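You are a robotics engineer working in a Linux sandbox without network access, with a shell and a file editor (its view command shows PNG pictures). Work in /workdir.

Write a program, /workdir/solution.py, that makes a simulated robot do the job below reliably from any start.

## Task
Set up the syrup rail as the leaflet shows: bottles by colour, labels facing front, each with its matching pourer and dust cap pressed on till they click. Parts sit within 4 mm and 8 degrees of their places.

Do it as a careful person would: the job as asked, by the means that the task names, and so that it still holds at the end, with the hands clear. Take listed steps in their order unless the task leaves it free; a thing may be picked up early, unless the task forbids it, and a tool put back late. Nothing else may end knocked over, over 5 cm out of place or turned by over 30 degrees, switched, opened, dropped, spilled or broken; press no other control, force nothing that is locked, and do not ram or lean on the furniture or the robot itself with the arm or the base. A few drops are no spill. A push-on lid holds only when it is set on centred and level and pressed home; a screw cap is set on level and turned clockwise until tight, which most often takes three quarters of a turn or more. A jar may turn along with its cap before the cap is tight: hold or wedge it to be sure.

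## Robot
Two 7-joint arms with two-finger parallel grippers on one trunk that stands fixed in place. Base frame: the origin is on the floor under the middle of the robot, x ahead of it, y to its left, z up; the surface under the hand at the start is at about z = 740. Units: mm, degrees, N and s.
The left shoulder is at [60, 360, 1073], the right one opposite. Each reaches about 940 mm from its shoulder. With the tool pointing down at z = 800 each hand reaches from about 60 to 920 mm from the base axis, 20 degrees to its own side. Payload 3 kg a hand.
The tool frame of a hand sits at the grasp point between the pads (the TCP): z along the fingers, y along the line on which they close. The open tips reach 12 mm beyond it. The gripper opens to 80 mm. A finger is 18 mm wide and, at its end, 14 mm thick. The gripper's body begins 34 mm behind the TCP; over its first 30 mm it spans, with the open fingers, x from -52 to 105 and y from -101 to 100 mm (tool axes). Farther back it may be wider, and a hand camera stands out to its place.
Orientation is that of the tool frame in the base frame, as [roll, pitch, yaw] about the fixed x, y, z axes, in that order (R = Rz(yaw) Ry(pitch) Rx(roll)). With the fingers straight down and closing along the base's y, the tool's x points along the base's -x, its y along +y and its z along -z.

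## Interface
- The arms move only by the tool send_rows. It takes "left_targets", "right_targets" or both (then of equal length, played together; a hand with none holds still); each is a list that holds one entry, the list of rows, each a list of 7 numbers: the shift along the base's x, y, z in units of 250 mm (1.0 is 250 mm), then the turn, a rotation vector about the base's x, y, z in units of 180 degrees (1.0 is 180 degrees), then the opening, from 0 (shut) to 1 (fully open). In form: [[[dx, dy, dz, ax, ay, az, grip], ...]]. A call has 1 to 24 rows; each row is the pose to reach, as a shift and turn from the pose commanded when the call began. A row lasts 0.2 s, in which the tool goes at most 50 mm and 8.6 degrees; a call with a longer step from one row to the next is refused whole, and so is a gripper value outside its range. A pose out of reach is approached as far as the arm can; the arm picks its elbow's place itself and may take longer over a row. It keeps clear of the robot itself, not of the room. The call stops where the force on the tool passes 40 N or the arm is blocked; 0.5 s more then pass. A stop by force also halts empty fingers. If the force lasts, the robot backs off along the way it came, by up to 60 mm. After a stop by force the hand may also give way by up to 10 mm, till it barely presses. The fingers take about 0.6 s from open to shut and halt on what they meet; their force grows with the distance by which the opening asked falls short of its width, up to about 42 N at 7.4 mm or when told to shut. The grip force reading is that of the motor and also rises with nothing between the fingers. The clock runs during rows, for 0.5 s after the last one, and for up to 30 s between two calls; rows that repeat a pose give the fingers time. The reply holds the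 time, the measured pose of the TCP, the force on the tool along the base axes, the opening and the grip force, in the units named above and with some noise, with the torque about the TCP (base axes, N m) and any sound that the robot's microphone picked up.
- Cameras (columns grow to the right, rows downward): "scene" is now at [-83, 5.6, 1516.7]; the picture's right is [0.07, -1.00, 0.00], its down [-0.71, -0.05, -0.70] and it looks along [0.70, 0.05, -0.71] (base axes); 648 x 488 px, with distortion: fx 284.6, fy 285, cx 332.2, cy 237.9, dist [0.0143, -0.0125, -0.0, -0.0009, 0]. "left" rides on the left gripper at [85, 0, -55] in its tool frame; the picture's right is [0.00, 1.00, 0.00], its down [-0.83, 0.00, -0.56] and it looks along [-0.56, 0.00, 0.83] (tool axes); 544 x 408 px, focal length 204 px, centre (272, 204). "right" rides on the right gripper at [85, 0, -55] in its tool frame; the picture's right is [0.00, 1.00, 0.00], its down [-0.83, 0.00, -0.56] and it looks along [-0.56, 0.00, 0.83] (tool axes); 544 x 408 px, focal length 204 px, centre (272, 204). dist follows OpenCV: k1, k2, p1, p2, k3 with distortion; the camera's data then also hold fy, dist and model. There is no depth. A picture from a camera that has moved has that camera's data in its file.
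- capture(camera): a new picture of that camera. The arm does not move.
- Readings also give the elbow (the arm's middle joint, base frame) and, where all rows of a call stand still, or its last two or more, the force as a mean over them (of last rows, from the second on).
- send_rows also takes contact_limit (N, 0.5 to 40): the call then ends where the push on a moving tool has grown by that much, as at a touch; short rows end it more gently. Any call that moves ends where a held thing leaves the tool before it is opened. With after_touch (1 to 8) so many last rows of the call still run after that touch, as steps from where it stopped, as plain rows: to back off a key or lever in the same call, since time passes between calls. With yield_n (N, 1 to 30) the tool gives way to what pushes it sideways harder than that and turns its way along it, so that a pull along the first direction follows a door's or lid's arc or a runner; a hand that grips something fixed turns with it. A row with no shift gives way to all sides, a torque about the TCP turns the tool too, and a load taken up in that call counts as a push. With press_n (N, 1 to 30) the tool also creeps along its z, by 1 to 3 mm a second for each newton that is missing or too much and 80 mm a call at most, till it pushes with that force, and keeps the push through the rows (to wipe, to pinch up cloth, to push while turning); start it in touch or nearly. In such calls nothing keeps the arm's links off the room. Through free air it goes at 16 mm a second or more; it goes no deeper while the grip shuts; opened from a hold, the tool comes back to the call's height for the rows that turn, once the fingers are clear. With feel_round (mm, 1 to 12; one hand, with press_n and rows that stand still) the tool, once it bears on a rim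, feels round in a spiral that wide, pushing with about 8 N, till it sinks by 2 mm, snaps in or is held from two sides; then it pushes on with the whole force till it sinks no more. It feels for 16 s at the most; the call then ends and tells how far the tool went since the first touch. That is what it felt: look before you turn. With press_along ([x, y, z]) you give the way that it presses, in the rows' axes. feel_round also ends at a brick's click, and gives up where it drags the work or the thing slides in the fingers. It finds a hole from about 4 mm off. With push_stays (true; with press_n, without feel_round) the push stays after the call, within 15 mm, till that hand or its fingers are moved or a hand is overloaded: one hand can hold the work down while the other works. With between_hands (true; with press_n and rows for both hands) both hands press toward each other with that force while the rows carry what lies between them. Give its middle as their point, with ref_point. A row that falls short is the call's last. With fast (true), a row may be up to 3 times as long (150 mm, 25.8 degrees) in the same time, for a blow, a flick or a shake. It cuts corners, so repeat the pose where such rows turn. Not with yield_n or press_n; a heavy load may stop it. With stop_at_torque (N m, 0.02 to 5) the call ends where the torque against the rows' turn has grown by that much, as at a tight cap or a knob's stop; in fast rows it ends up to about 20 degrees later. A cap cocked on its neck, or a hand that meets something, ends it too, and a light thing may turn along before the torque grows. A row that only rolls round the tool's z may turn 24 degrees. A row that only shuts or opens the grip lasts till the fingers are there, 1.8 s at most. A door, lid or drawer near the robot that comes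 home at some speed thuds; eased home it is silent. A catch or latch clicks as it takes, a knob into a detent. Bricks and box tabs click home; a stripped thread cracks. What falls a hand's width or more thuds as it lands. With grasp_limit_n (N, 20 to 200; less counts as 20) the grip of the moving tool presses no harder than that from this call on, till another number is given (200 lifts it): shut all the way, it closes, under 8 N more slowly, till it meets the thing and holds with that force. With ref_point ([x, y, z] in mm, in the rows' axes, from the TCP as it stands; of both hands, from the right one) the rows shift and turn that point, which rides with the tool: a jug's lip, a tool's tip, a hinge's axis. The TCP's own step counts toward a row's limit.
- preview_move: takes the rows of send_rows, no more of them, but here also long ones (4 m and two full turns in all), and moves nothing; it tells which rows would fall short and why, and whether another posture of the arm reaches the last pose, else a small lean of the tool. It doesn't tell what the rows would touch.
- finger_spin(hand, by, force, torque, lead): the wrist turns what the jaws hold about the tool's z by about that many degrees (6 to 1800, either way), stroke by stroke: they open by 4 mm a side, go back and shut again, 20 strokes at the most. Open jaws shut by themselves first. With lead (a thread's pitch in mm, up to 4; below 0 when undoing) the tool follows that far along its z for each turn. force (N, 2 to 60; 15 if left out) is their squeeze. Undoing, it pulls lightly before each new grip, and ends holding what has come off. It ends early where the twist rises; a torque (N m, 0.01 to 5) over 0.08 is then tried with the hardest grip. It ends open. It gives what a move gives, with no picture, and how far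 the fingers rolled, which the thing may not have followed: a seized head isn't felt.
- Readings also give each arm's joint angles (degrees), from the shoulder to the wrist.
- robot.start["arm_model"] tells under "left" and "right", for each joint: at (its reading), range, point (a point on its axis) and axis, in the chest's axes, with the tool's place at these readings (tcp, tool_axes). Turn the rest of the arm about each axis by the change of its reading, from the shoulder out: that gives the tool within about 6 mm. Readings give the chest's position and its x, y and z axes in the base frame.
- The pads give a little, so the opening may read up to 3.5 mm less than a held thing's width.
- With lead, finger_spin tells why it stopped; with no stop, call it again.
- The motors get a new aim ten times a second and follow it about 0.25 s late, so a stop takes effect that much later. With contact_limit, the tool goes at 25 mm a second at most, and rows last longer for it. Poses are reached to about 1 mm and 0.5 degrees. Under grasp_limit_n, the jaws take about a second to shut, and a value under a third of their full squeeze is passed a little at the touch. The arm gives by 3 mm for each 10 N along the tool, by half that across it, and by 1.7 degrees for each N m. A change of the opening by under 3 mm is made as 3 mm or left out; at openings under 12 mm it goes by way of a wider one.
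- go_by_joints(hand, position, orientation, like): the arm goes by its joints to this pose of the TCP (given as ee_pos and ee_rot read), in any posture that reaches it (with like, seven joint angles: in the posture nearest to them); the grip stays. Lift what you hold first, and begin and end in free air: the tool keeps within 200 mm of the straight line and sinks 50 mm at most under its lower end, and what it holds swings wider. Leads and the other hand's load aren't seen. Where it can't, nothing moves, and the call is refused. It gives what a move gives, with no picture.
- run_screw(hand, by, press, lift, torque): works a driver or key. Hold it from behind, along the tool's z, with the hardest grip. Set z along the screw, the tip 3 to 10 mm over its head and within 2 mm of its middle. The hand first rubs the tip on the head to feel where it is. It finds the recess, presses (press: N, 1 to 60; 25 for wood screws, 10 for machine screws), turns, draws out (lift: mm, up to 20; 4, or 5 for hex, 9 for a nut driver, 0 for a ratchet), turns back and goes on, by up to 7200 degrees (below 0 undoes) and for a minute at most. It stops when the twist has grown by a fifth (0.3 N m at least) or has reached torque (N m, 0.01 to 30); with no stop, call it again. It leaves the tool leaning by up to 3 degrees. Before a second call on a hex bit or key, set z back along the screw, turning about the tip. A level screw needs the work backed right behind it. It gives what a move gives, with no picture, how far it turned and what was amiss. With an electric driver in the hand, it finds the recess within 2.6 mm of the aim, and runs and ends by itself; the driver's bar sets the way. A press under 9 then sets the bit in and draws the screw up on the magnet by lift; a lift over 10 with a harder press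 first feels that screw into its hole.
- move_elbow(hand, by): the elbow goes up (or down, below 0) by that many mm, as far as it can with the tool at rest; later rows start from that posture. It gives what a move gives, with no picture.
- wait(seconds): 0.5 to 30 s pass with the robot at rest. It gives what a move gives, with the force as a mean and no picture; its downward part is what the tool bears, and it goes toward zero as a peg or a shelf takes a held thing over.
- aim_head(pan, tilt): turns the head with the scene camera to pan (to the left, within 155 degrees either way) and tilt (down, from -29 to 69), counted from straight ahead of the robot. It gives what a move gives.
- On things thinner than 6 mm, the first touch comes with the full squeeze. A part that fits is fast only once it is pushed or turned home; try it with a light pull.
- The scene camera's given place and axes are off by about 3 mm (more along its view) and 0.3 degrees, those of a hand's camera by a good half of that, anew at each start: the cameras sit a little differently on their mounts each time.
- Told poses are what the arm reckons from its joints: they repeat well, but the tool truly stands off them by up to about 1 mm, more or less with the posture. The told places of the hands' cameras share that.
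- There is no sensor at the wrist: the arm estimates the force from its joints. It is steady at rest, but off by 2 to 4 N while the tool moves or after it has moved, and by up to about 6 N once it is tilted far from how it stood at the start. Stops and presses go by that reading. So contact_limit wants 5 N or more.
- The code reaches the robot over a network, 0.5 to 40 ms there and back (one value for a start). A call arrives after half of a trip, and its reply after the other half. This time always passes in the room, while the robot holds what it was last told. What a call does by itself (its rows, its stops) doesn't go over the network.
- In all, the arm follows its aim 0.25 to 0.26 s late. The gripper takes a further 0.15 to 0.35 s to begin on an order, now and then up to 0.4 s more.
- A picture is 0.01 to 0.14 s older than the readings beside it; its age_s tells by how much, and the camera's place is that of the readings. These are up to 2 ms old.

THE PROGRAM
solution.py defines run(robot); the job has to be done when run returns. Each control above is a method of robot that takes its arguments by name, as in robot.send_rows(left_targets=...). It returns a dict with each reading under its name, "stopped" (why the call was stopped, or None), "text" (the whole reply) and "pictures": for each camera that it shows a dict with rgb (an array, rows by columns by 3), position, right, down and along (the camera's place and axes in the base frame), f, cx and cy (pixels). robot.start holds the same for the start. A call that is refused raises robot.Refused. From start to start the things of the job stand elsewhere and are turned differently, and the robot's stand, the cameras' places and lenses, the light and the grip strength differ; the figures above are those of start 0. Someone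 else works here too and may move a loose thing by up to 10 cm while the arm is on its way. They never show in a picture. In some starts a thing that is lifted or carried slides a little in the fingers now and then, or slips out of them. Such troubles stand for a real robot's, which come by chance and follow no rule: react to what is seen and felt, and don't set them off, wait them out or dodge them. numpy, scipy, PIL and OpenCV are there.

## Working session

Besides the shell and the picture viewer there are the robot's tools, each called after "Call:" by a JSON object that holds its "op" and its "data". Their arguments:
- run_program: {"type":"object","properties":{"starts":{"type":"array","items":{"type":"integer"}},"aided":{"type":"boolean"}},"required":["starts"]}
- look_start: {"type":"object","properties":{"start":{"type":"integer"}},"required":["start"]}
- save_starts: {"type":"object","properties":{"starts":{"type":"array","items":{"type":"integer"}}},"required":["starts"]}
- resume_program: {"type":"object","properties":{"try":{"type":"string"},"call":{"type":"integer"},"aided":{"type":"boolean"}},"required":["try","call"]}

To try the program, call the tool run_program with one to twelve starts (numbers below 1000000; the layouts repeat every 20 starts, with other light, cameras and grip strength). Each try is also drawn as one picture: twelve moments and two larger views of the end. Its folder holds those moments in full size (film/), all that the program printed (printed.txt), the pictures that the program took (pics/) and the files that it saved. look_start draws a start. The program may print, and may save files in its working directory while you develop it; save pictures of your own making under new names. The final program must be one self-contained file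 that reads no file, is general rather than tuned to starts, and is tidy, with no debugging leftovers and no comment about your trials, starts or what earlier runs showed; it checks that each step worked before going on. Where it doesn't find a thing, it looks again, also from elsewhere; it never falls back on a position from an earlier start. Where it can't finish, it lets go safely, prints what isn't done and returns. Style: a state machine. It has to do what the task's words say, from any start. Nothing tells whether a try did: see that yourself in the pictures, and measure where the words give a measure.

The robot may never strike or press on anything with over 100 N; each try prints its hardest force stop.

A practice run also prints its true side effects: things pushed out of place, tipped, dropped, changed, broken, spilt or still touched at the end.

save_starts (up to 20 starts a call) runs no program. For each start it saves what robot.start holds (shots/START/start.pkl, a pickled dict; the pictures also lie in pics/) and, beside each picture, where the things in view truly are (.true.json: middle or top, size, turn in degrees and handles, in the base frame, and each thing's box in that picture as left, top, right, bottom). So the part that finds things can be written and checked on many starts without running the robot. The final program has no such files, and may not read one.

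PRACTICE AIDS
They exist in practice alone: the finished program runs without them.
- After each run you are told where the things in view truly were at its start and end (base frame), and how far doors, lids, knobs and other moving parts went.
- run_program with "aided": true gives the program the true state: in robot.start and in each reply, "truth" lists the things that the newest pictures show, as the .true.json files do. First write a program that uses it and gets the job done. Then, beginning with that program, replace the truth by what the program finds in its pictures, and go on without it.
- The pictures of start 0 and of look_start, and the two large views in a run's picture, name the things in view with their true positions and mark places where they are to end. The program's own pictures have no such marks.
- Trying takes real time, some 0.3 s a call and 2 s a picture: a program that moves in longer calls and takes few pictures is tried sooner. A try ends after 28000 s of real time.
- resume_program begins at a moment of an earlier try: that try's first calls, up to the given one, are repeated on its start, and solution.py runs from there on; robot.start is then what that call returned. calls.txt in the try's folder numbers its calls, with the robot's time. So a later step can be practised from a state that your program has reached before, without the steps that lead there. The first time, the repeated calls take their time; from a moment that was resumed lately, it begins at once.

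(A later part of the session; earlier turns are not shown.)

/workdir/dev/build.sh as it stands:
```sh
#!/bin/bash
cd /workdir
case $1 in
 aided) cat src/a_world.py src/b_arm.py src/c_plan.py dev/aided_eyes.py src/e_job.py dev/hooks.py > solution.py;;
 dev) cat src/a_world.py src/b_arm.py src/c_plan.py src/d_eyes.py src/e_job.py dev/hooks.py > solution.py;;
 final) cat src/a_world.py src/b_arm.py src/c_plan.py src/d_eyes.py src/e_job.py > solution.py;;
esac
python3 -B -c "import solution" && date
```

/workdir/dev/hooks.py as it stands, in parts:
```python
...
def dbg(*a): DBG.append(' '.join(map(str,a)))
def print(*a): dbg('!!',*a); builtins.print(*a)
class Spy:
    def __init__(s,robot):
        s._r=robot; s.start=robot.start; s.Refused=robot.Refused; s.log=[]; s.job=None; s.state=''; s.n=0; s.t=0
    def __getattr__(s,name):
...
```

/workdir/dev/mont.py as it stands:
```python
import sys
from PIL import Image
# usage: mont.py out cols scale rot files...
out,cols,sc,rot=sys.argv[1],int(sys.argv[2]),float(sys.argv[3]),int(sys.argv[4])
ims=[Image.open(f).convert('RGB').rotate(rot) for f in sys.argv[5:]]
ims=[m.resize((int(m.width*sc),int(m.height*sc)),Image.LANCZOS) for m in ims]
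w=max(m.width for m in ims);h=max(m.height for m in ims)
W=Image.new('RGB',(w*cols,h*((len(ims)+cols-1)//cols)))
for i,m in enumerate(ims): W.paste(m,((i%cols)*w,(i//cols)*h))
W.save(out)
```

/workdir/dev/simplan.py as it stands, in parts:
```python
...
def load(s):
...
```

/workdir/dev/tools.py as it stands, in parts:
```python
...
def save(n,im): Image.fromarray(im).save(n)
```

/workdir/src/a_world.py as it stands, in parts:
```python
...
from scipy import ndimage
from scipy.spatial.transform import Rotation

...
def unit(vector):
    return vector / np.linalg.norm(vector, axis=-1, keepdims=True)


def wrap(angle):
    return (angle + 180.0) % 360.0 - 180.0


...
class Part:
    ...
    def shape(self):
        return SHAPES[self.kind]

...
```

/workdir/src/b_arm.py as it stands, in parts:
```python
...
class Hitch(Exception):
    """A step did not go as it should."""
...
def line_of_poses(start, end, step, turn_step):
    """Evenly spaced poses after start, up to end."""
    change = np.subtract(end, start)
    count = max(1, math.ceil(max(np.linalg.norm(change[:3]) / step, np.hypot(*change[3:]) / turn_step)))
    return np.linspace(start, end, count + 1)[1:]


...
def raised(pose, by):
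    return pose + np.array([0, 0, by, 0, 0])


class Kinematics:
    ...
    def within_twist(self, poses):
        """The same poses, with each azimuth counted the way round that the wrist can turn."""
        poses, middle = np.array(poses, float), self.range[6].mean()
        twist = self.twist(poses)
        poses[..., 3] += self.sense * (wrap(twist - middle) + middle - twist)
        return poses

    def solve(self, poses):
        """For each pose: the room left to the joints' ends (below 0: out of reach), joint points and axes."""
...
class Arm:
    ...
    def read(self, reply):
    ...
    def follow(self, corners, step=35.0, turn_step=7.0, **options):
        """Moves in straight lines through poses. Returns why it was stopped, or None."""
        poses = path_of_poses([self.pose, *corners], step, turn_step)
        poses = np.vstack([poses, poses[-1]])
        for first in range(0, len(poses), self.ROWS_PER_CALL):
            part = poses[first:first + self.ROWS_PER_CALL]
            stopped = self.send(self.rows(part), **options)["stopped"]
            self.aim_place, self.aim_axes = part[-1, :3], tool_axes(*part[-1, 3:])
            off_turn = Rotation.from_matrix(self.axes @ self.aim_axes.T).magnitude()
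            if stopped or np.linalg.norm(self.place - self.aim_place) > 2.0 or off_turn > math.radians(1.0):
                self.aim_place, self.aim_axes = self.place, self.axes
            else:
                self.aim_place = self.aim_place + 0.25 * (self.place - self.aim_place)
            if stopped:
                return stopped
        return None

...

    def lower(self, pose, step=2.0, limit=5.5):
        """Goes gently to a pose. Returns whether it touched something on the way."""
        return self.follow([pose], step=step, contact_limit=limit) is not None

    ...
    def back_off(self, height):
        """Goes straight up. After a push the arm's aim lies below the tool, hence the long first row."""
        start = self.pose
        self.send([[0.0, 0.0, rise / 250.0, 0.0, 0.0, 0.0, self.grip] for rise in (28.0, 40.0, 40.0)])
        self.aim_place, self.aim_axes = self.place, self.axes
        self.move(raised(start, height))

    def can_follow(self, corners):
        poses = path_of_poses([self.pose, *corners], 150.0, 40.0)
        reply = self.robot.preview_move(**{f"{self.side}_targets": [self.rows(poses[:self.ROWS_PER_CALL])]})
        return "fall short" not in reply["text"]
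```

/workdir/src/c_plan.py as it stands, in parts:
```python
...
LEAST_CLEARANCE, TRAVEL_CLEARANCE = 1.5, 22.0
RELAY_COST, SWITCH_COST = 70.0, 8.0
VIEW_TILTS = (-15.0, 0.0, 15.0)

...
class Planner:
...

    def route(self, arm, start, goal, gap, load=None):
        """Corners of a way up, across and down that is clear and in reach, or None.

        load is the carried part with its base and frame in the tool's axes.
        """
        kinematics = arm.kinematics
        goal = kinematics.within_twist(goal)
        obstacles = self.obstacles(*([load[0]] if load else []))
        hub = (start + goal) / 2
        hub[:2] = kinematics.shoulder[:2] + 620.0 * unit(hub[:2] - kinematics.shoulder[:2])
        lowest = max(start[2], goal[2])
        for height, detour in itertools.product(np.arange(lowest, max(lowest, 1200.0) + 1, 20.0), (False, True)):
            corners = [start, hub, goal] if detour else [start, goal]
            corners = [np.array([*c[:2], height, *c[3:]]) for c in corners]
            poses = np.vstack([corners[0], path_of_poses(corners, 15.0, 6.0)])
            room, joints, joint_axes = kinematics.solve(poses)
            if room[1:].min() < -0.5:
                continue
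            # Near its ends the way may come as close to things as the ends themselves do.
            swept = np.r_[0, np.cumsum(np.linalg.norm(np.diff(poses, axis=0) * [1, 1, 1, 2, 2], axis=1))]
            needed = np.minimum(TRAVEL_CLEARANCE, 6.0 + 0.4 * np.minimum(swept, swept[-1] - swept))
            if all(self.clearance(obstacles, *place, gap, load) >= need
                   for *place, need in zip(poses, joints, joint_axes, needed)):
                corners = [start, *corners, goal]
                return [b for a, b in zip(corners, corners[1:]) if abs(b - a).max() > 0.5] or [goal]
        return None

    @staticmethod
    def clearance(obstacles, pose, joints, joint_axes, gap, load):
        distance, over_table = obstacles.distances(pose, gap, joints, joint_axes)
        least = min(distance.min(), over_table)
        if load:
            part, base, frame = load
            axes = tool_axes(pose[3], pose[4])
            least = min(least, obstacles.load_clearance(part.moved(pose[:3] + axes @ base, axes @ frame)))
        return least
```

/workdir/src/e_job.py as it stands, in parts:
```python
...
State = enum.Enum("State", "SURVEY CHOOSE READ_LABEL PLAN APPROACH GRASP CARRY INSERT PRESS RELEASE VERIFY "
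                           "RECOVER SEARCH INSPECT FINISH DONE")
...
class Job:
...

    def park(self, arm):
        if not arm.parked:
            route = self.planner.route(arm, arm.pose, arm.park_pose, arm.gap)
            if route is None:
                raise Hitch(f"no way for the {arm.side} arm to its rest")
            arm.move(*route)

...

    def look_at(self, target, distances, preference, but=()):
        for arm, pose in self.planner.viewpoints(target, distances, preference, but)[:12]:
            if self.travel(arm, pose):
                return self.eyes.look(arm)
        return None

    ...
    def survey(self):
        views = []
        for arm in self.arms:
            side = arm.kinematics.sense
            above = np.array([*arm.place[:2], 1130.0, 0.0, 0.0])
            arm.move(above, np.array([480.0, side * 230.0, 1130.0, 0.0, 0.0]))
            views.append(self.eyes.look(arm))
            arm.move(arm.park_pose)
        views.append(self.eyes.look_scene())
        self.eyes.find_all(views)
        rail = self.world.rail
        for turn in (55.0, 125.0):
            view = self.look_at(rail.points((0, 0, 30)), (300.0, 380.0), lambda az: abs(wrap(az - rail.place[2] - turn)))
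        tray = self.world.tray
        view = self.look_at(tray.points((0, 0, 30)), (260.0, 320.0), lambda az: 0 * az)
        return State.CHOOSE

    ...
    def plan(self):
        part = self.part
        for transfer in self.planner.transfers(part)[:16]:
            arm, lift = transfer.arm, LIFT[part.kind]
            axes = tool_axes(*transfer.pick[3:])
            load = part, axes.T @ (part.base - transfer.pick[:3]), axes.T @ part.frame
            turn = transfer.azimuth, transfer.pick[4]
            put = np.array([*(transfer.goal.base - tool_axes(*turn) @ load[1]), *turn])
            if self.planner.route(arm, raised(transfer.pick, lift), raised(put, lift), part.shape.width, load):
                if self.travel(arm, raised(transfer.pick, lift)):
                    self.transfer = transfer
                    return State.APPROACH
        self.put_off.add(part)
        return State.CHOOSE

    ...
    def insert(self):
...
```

```bash
cd /workdir; cat > dev/moved.py <<'E'
import pickle,glob,sys,numpy as np,json
for d in sys.argv[1:]:
    log=pickle.load(open(d+'/log.pkl','rb')); last={}
    s=int(d.split('start')[1].strip('/'))%20
    for f in glob.glob(f'shots/{s}/pics/*.true.json'):
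        for t in json.load(open(f))['things']: last[t['name']]=(t,0,'')
    for e in log:
        for t in e['truth'] or []:
            if t['name'] in last:
                o,n,part=last[t['name']]; dd=np.subtract(t['centre'],o['centre'])
                if np.hypot(*dd[:2])>4 and abs(dd[2])<2 and t['centre'][2] in (824,780,777,762,758,873): print(d,n,'->',e['n'],e['state'],e['part'],t['name'],dd,t['yaw']-o['yaw'])
            last[t['name']]=(t,e['n'],e['part'])
E
python3 dev/moved.py runs/011_* runs/012_* runs/008*; python3 - <<'E'
import pickle
log=pickle.load(open('/workdir/runs/012_start11/log.pkl','rb'))
for e in log:
    if 50<e['n']<90: print(e['n'],e['state'],[(t['centre'],t['yaw'],t['tilt']) for t in e['truth'] if 'curacao' in t['name']])
E
P=runs/012_start11/pics; Q=runs/012_start13/pics; python3 dev/mont.py v/m1.png 3 1 180 $P/074_left.png $P/077_left.png $P/080_left.png $Q/268_left.png $Q/271_left.png $Q/274_left.png
```

```text
runs/011_start1 181 -> 184 carry red pourer red pourer [-144.   61.   -1.] 15.0
51 grasp [([434.0, 294.0, 824.0], -110.0, 0)]
57 recover [([434.0, 294.0, 824.0], -109.0, 0)]
59 search [([434.0, 294.0, 824.0], -109.0, 0)]
62 search [([434.0, 294.0, 824.0], -109.0, 0)]
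66 search [([434.0, 294.0, 824.0], -109.0, 0)]
71 approach [([434.0, 294.0, 824.0], -109.0, 0)]
74 grasp [([434.0, 294.0, 824.0], -109.0, 0)]
77 grasp [([431.0, 294.0, 858.0], -107.0, 1)]
80 carry [([619.0, 40.0, 885.0], -92.0, 1)]
86 verify [([617.0, 39.0, 830.0], -92.0, 0)]
89 verify [([617.0, 39.0, 830.0], -92.0, 0)]Traceback (most recent call last):
  File "/workdir/dev/mont.py", line 5, in <module>
    ims=[Image.open(f).convert('RGB').rotate(rot) for f in sys.argv[5:]]
         ~~~~~~~~~~^^^
    fp = builtins.open(filename, "rb")
FileNotFoundError: [Errno 2] No such file or directory: 'runs/012_start11/pics/074_left.png'
```

View /workdir/v/m1.png

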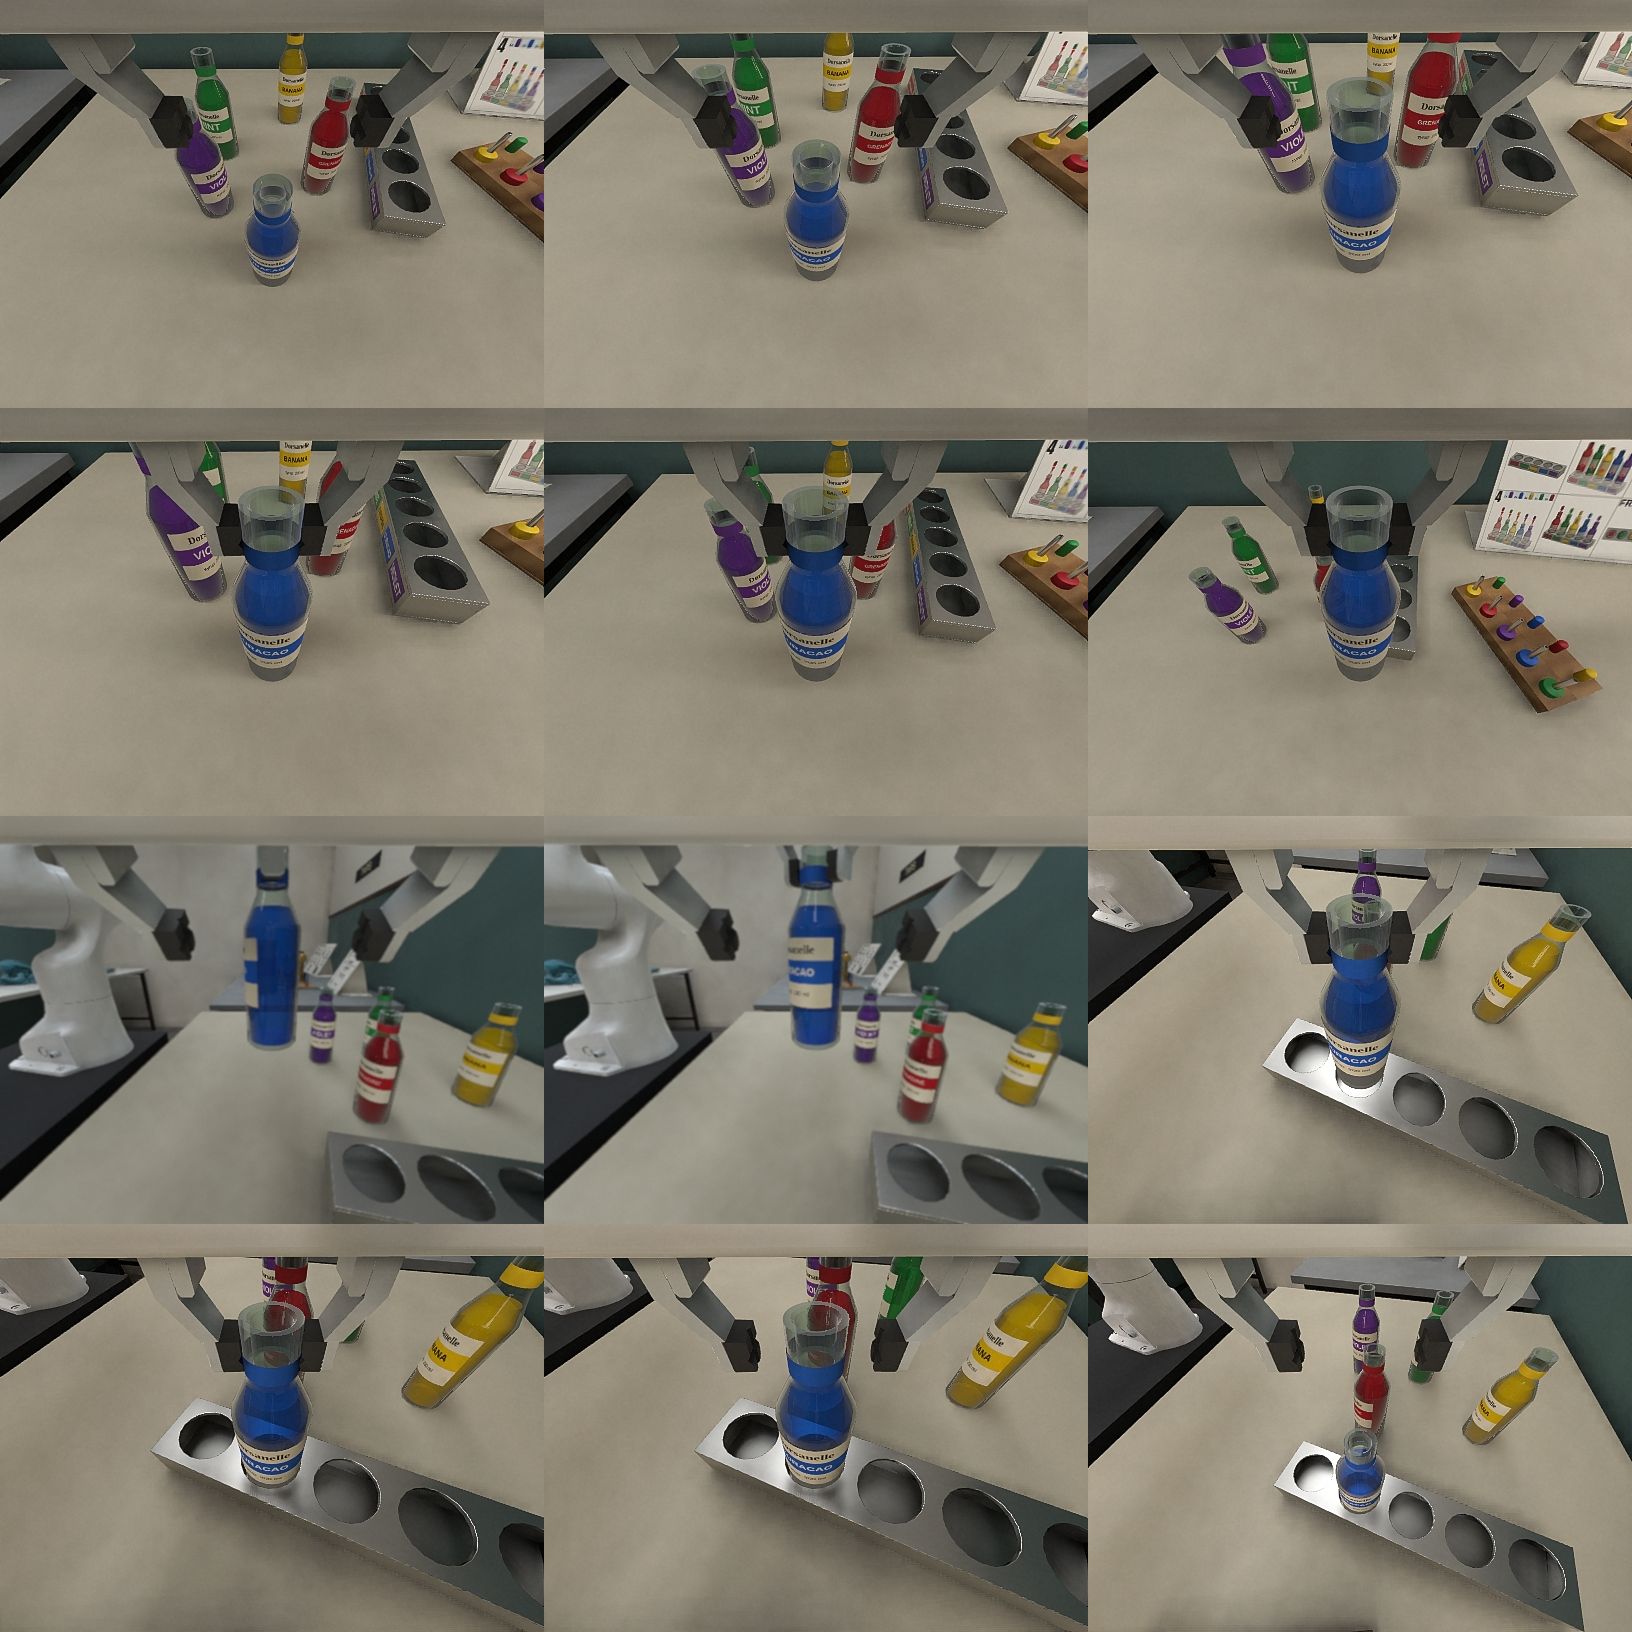

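```bash
cd /workdir; ls runs/012_start11/pics | grep png | tr '\n' ' '; echo; ls runs/012_start11/pics | wc -l; du -sh runs/012_start11
```

```text
000_left.png 000_right.png 000_scene.png 002_left.png 006_right.png 008_scene.png 011_left.png 015_left.png 018_left.png 022_left.png 026_left.png 030_left.png 033_left.png 037_left.png 044_left.png 048_left.png 051_left.png 056_left.png 059_left.png 067_left.png 069_scene.png 072_left.png 077_right.png 084_left.png 087_left.png 091_left.png 094_left.png 102_left.png 105_left.png 109_left.png 113_left.png 117_left.png 120_left.png 123_left.png 131_left.png 134_left.png 138_left.png 142_left.png 145_left.png 149_left.png 152_left.png 159_left.png 162_left.png 166_left.png 170_left.png 173_left.png 177_left.png 180_left.png 187_left.png 190_left.png 195_left.png 198_left.png 201_left.png 204_left.png 212_left.png 216_left.png 220_left.png 223_left.png 226_left.png 234_left.png 241_right.png 244_right.png 247_right.png 250_right.png 258_right.png 266_left.png 269_left.png 272_left.png 275_left.png 283_left.png 287_left.png 291_left.png 294_left.png 297_left.png 305_left.png 309_left.png 312_left.png 315_left.png 318_left.png 326_left.png 330_left.png 333_left.png 336_left.png 340_left.png 347_left.png 351_left.png 354_left.png 358_left.png 361_left.png 368_left.png 374_left.png 377_left.png 380_left.png 384_left.png 392_left.png 396_left.png 399_left.png 402_left.png 405_left.png 413_left.png 
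200
32M	runs/012_start11
```

```bash
cd /workdir; cat > dev/data.py <<'E'
import pickle,glob,json,os,numpy as np
from PIL import Image
def entries(run):
    log=pickle.load(open(run+'/log.pkl','rb'))
    files=sorted((f for f in glob.glob(run+'/pics/*.png') if not os.path.basename(f).startswith('000_')),key=lambda f:int(os.path.basename(f).split('_')[0]))
    assert len(files)==len(log),(run,len(files),len(log))
    for e,f in zip(log,files):
        assert e['cam'] in f
        e['file']=f; e['run']=run; e['T']={t['name']:t for t in e['truth'] or []}
    return log
def picture(e):
    p=json.load(open(e['file'].replace('.png','.json'))); p['rgb']=np.array(Image.open(e['file']).convert('RGB')); return p
def find(run,n): return next(e for e in entries(run) if e['n']==n)
def sheet(ims,out,cols,scale=1):
    ims=[Image.fromarray(m) if isinstance(m,np.ndarray) else m for m in ims]
    ims=[m.resize((int(m.width*scale),int(m.height*scale)),Image.BICUBIC if scale>1 else Image.LANCZOS) if scale!=1 else m for m in ims]
    w=max(m.width for m in ims);h=max(m.height for m in ims)
    W=Image.new('RGB',(w*min(cols,len(ims)),h*((len(ims)+cols-1)//cols)))
    for i,m in enumerate(ims): W.paste(m,((i%cols)*w,(i//cols)*h))
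    W.save(out)
E
python3 - <<'E'
import sys; sys.path.insert(0,'dev')
from data import *
ims=[picture(find(f'runs/012_start{s}',n))['rgb'][::-1,::-1][20:330,130:414] for s,n in ((11,74),(11,77),(11,80),(13,268),(13,271),(13,274))]
ims+=[picture(e)['rgb'][::-1,::-1][20:330,130:414] for e in [e for e in entries('runs/012_start7') if 'pourer' in e['part']][:6]]
sheet(ims,'v/m1.png',6)
E
```

```text
(no output)
```

View /workdir/v/m1.png

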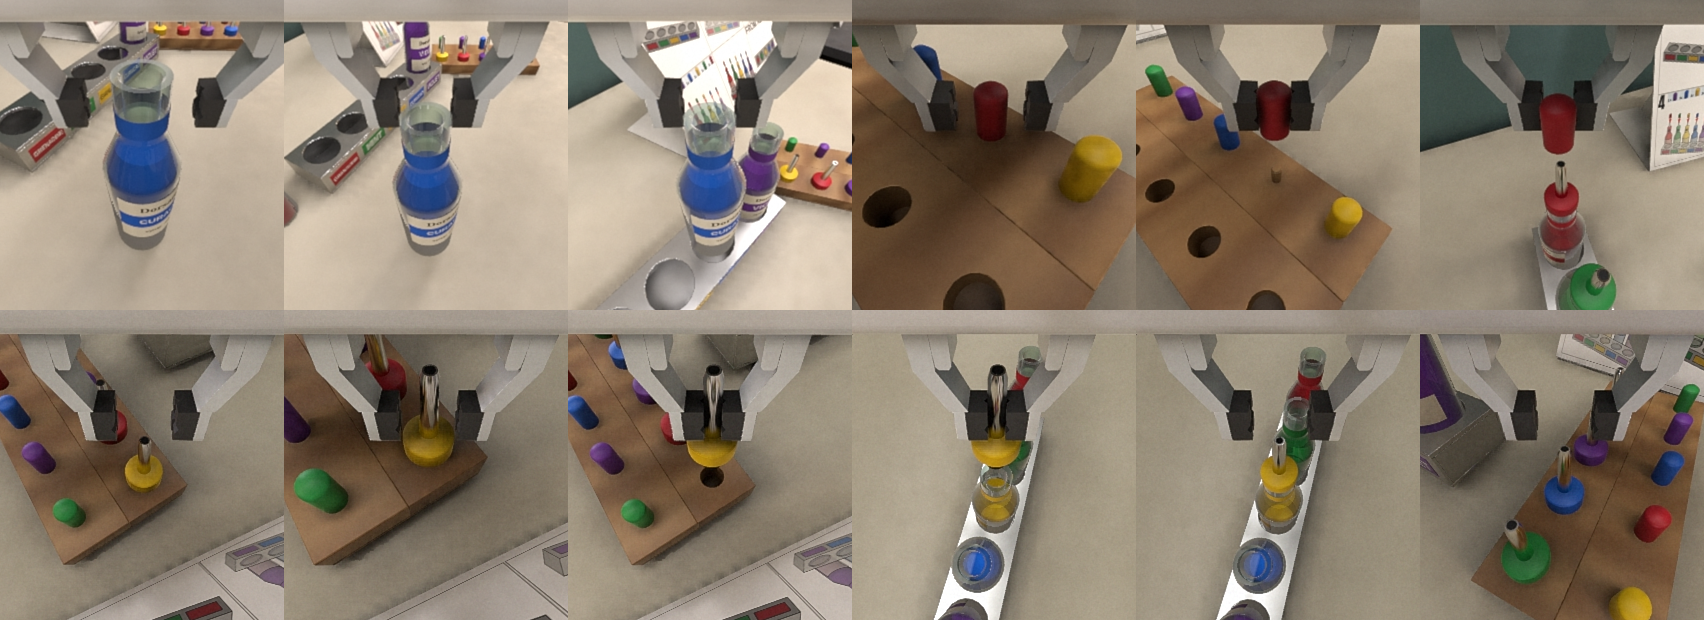

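```bash
cd /workdir; python3 - <<'E'
s=open('src/a_world.py').read()
s=s.replace("from scipy.spatial","from scipy.sparse.csgraph import dijkstra\nfrom scipy.spatial")
open('src/a_world.py','w').write(s)

s=open('src/c_plan.py').read()
old=s[s.index("    def route(self, arm,"):s.index("    @staticmethod\n    def clearance")]
new='''    def routes(self, arm, start, goal, gap, load=None):
        """Ways that are clear and in reach, as lists of corners, the shortest first.

        load is the carried part with its base and frame in the tool's axes.
        """
        kinematics, shoulder = arm.kinematics, arm.kinematics.shoulder[:2]
        goal = kinematics.within_twist(goal)
        obstacles = self.obstacles(*([load[0]] if load else []))

        def passable(poses, upright=False):
            # Near its ends the way may come as close to things as the ends themselves do.
            from_ends = np.minimum(*(np.linalg.norm((poses - end) * POSE_WEIGHTS, axis=1) for end in (start, goal)))
            needed = np.minimum(TRAVEL_CLEARANCE, 5.0 + 0.4 * from_ends)
            for pose, room, joints, joint_axes, way, need in zip(poses, *kinematics.solve(poses), from_ends, needed):
                yield (room >= 0 or way < 25.0) and (
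                    upright or self.clearance(obstacles, pose, joints, joint_axes, gap, load) >= need)

        stops = [raised(end, rise) for end in (start, goal) for rise in RISES]
        for share, radius, height in itertools.product((0.0, 0.5, 1.0), (480.0, 620.0), (1030.0, 1130.0)):
            pose = start + share * (goal - start)
            stops.append(np.array([*(shoulder + radius * unit(pose[:2] - shoulder)), height, *pose[3:]]))
        stops = np.array(stops)
        nodes = np.vstack([start, goal, stops[list(passable(stops))]])
        lengths = np.linalg.norm((nodes[:, None] - nodes) * POSE_WEIGHTS, axis=2) + CORNER_COST
        checked = set()
        while (before := dijkstra(lengths, indices=1, return_predecessors=True)[1])[0] >= 0:
            path = [0]
            while path[-1] != 1:
                path.append(before[path[-1]])
            legs = list(zip(path, path[1:]))
            for a, b in legs:
                upright = abs(nodes[a] - nodes[b])[[0, 1, 3, 4]].max() < 3.0
                if (a, b) not in checked and not all(passable(line_of_poses(nodes[a], nodes[b], 15.0, 6.0), upright)):
                    break
                checked.add((a, b))
            else:
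                yield list(nodes[path[1:]])
                a, b = max(legs, key=lambda leg: lengths[leg])
            lengths[a, b] = lengths[b, a] = np.inf

'''
s=s.replace(old,new)
s=s.replace("VIEW_TILTS =","RISES = (30.0, 60.0, 100.0, 140.0, 190.0)\nPOSE_WEIGHTS, CORNER_COST = np.array([1.0, 1.0, 1.0, 1.5, 2.0]), 40.0\nVIEW_TILTS =")
open('src/c_plan.py','w').write(s)

s=open('src/b_arm.py').read()
old=s[s.index("            off_turn = Rotation"):s.index("    def lower(self")]
new='''            off = np.linalg.norm(self.place - self.aim_place)
            off_turn = math.degrees(Rotation.from_matrix(self.axes @ self.aim_axes.T).magnitude())
            if stopped or off > 2.0 or off_turn > 1.0:
                self.aim_place, self.aim_axes = self.place, self.axes
            else:
                self.aim_place = self.aim_place + 0.25 * (self.place - self.aim_place)
            if stopped or off > 10.0 or off_turn > 4.0:
                return stopped or "out of reach"
        return None

    def move(self, *corners, **options):
        """Moves through free air and makes sure of arriving."""
        for _ in range(3):
            stopped = self.follow(corners, **options)
            if stopped:
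                raise Hitch(f"the {self.side} arm was stopped: {stopped}")
            off = self.pose - corners[-1]
            if np.linalg.norm(off[:3]) < 2.0 and np.hypot(wrap(off[3]), off[4]) < 1.0:
                return
            corners = corners[-1:]
        raise Hitch(f"the {self.side} arm fell short")

    def raise_elbow(self):
        """The elbow creeps sideways over many moves, which uses up the joints' range."""
        if abs(self.angles[2]) > 20.0:
            self.read(self.robot.move_elbow(hand=self.side, by=150.0))
            self.aim_place, self.aim_axes = self.place, self.axes

'''
s=s.replace(old,new)
s=s.replace("        self.move(raised(start, height))\n","        self.follow([raised(start, height)])\n")
open('src/b_arm.py','w').write(s)

s=open('src/e_job.py').read()
old=s[s.index("    def park(self, arm):"):s.index("    def look_at(self")]
new='''    def way(self, arm, start, goal, gap, load, before=(), after=()):
        """A route that both the planner and the robot's own preview accept, or None."""
        for route in itertools.islice(self.planner.routes(arm, start, goal, gap, load), 3):
            for other in self.arms:
                if other is not arm and not other.parked and arm is self.arm:
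                    self.park(other)
            if arm.can_follow([*before, *route, *after]):
                return route
        return None

    def go(self, arm, goal):
        load = arm.held and (arm.held, arm.held_base, arm.held_frame)
        route = self.way(arm, arm.pose, goal, arm.gap, load)
        if route:
            arm.move(*route)
            arm.raise_elbow()
        return route is not None

    def park(self, arm):
        if not arm.parked and not self.go(arm, arm.park_pose):
            raise Hitch(f"no way for the {arm.side} arm to its rest")

    def travel(self, arm, goal):
        """Brings an arm to a pose, with the other one out of the way. Returns whether there was a way."""
        self.arm = arm
        return self.go(arm, goal)

'''
s=s.replace(old,new)
old=s[s.index("            if self.planner.route(arm, raised(transfer.pick"):s.index("        self.put_off.add(part)")]
new='''            put = arm.kinematics.within_twist(put)
            ends = raised(transfer.pick, lift), raised(put, lift)
            if (next(self.planner.routes(arm, *ends, part.shape.width, load), None) and self.travel(arm, ends[0])
                    and self.way(arm, *ends, part.shape.width, load, [transfer.pick, ends[0]], [put])):
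                self.transfer = transfer
                return State.APPROACH
'''
s=s.replace(old,new)
s=s.replace("""        for arm in self.arms:
            try:
                self.park(arm)""","""        self.arm = None
        for arm in self.arms:
            try:
                self.park(arm)""")
open('src/e_job.py','w').write(s)
s=open('dev/hooks.py').read()
s=s.replace("def print(*a): dbg('!!',*a); builtins.print(*a)","""NP=[0]
def print(*a):
    dbg('!!',*a); NP[0]+=1; t=' '.join(map(str,a))
    if NP[0]<=5 or t.startswith(('Not done','The syrup','cpu')): builtins.print(t[:140])""")
open('dev/hooks.py','w').write(s)
E
dev/build.sh aided
```

```text
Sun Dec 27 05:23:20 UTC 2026
```

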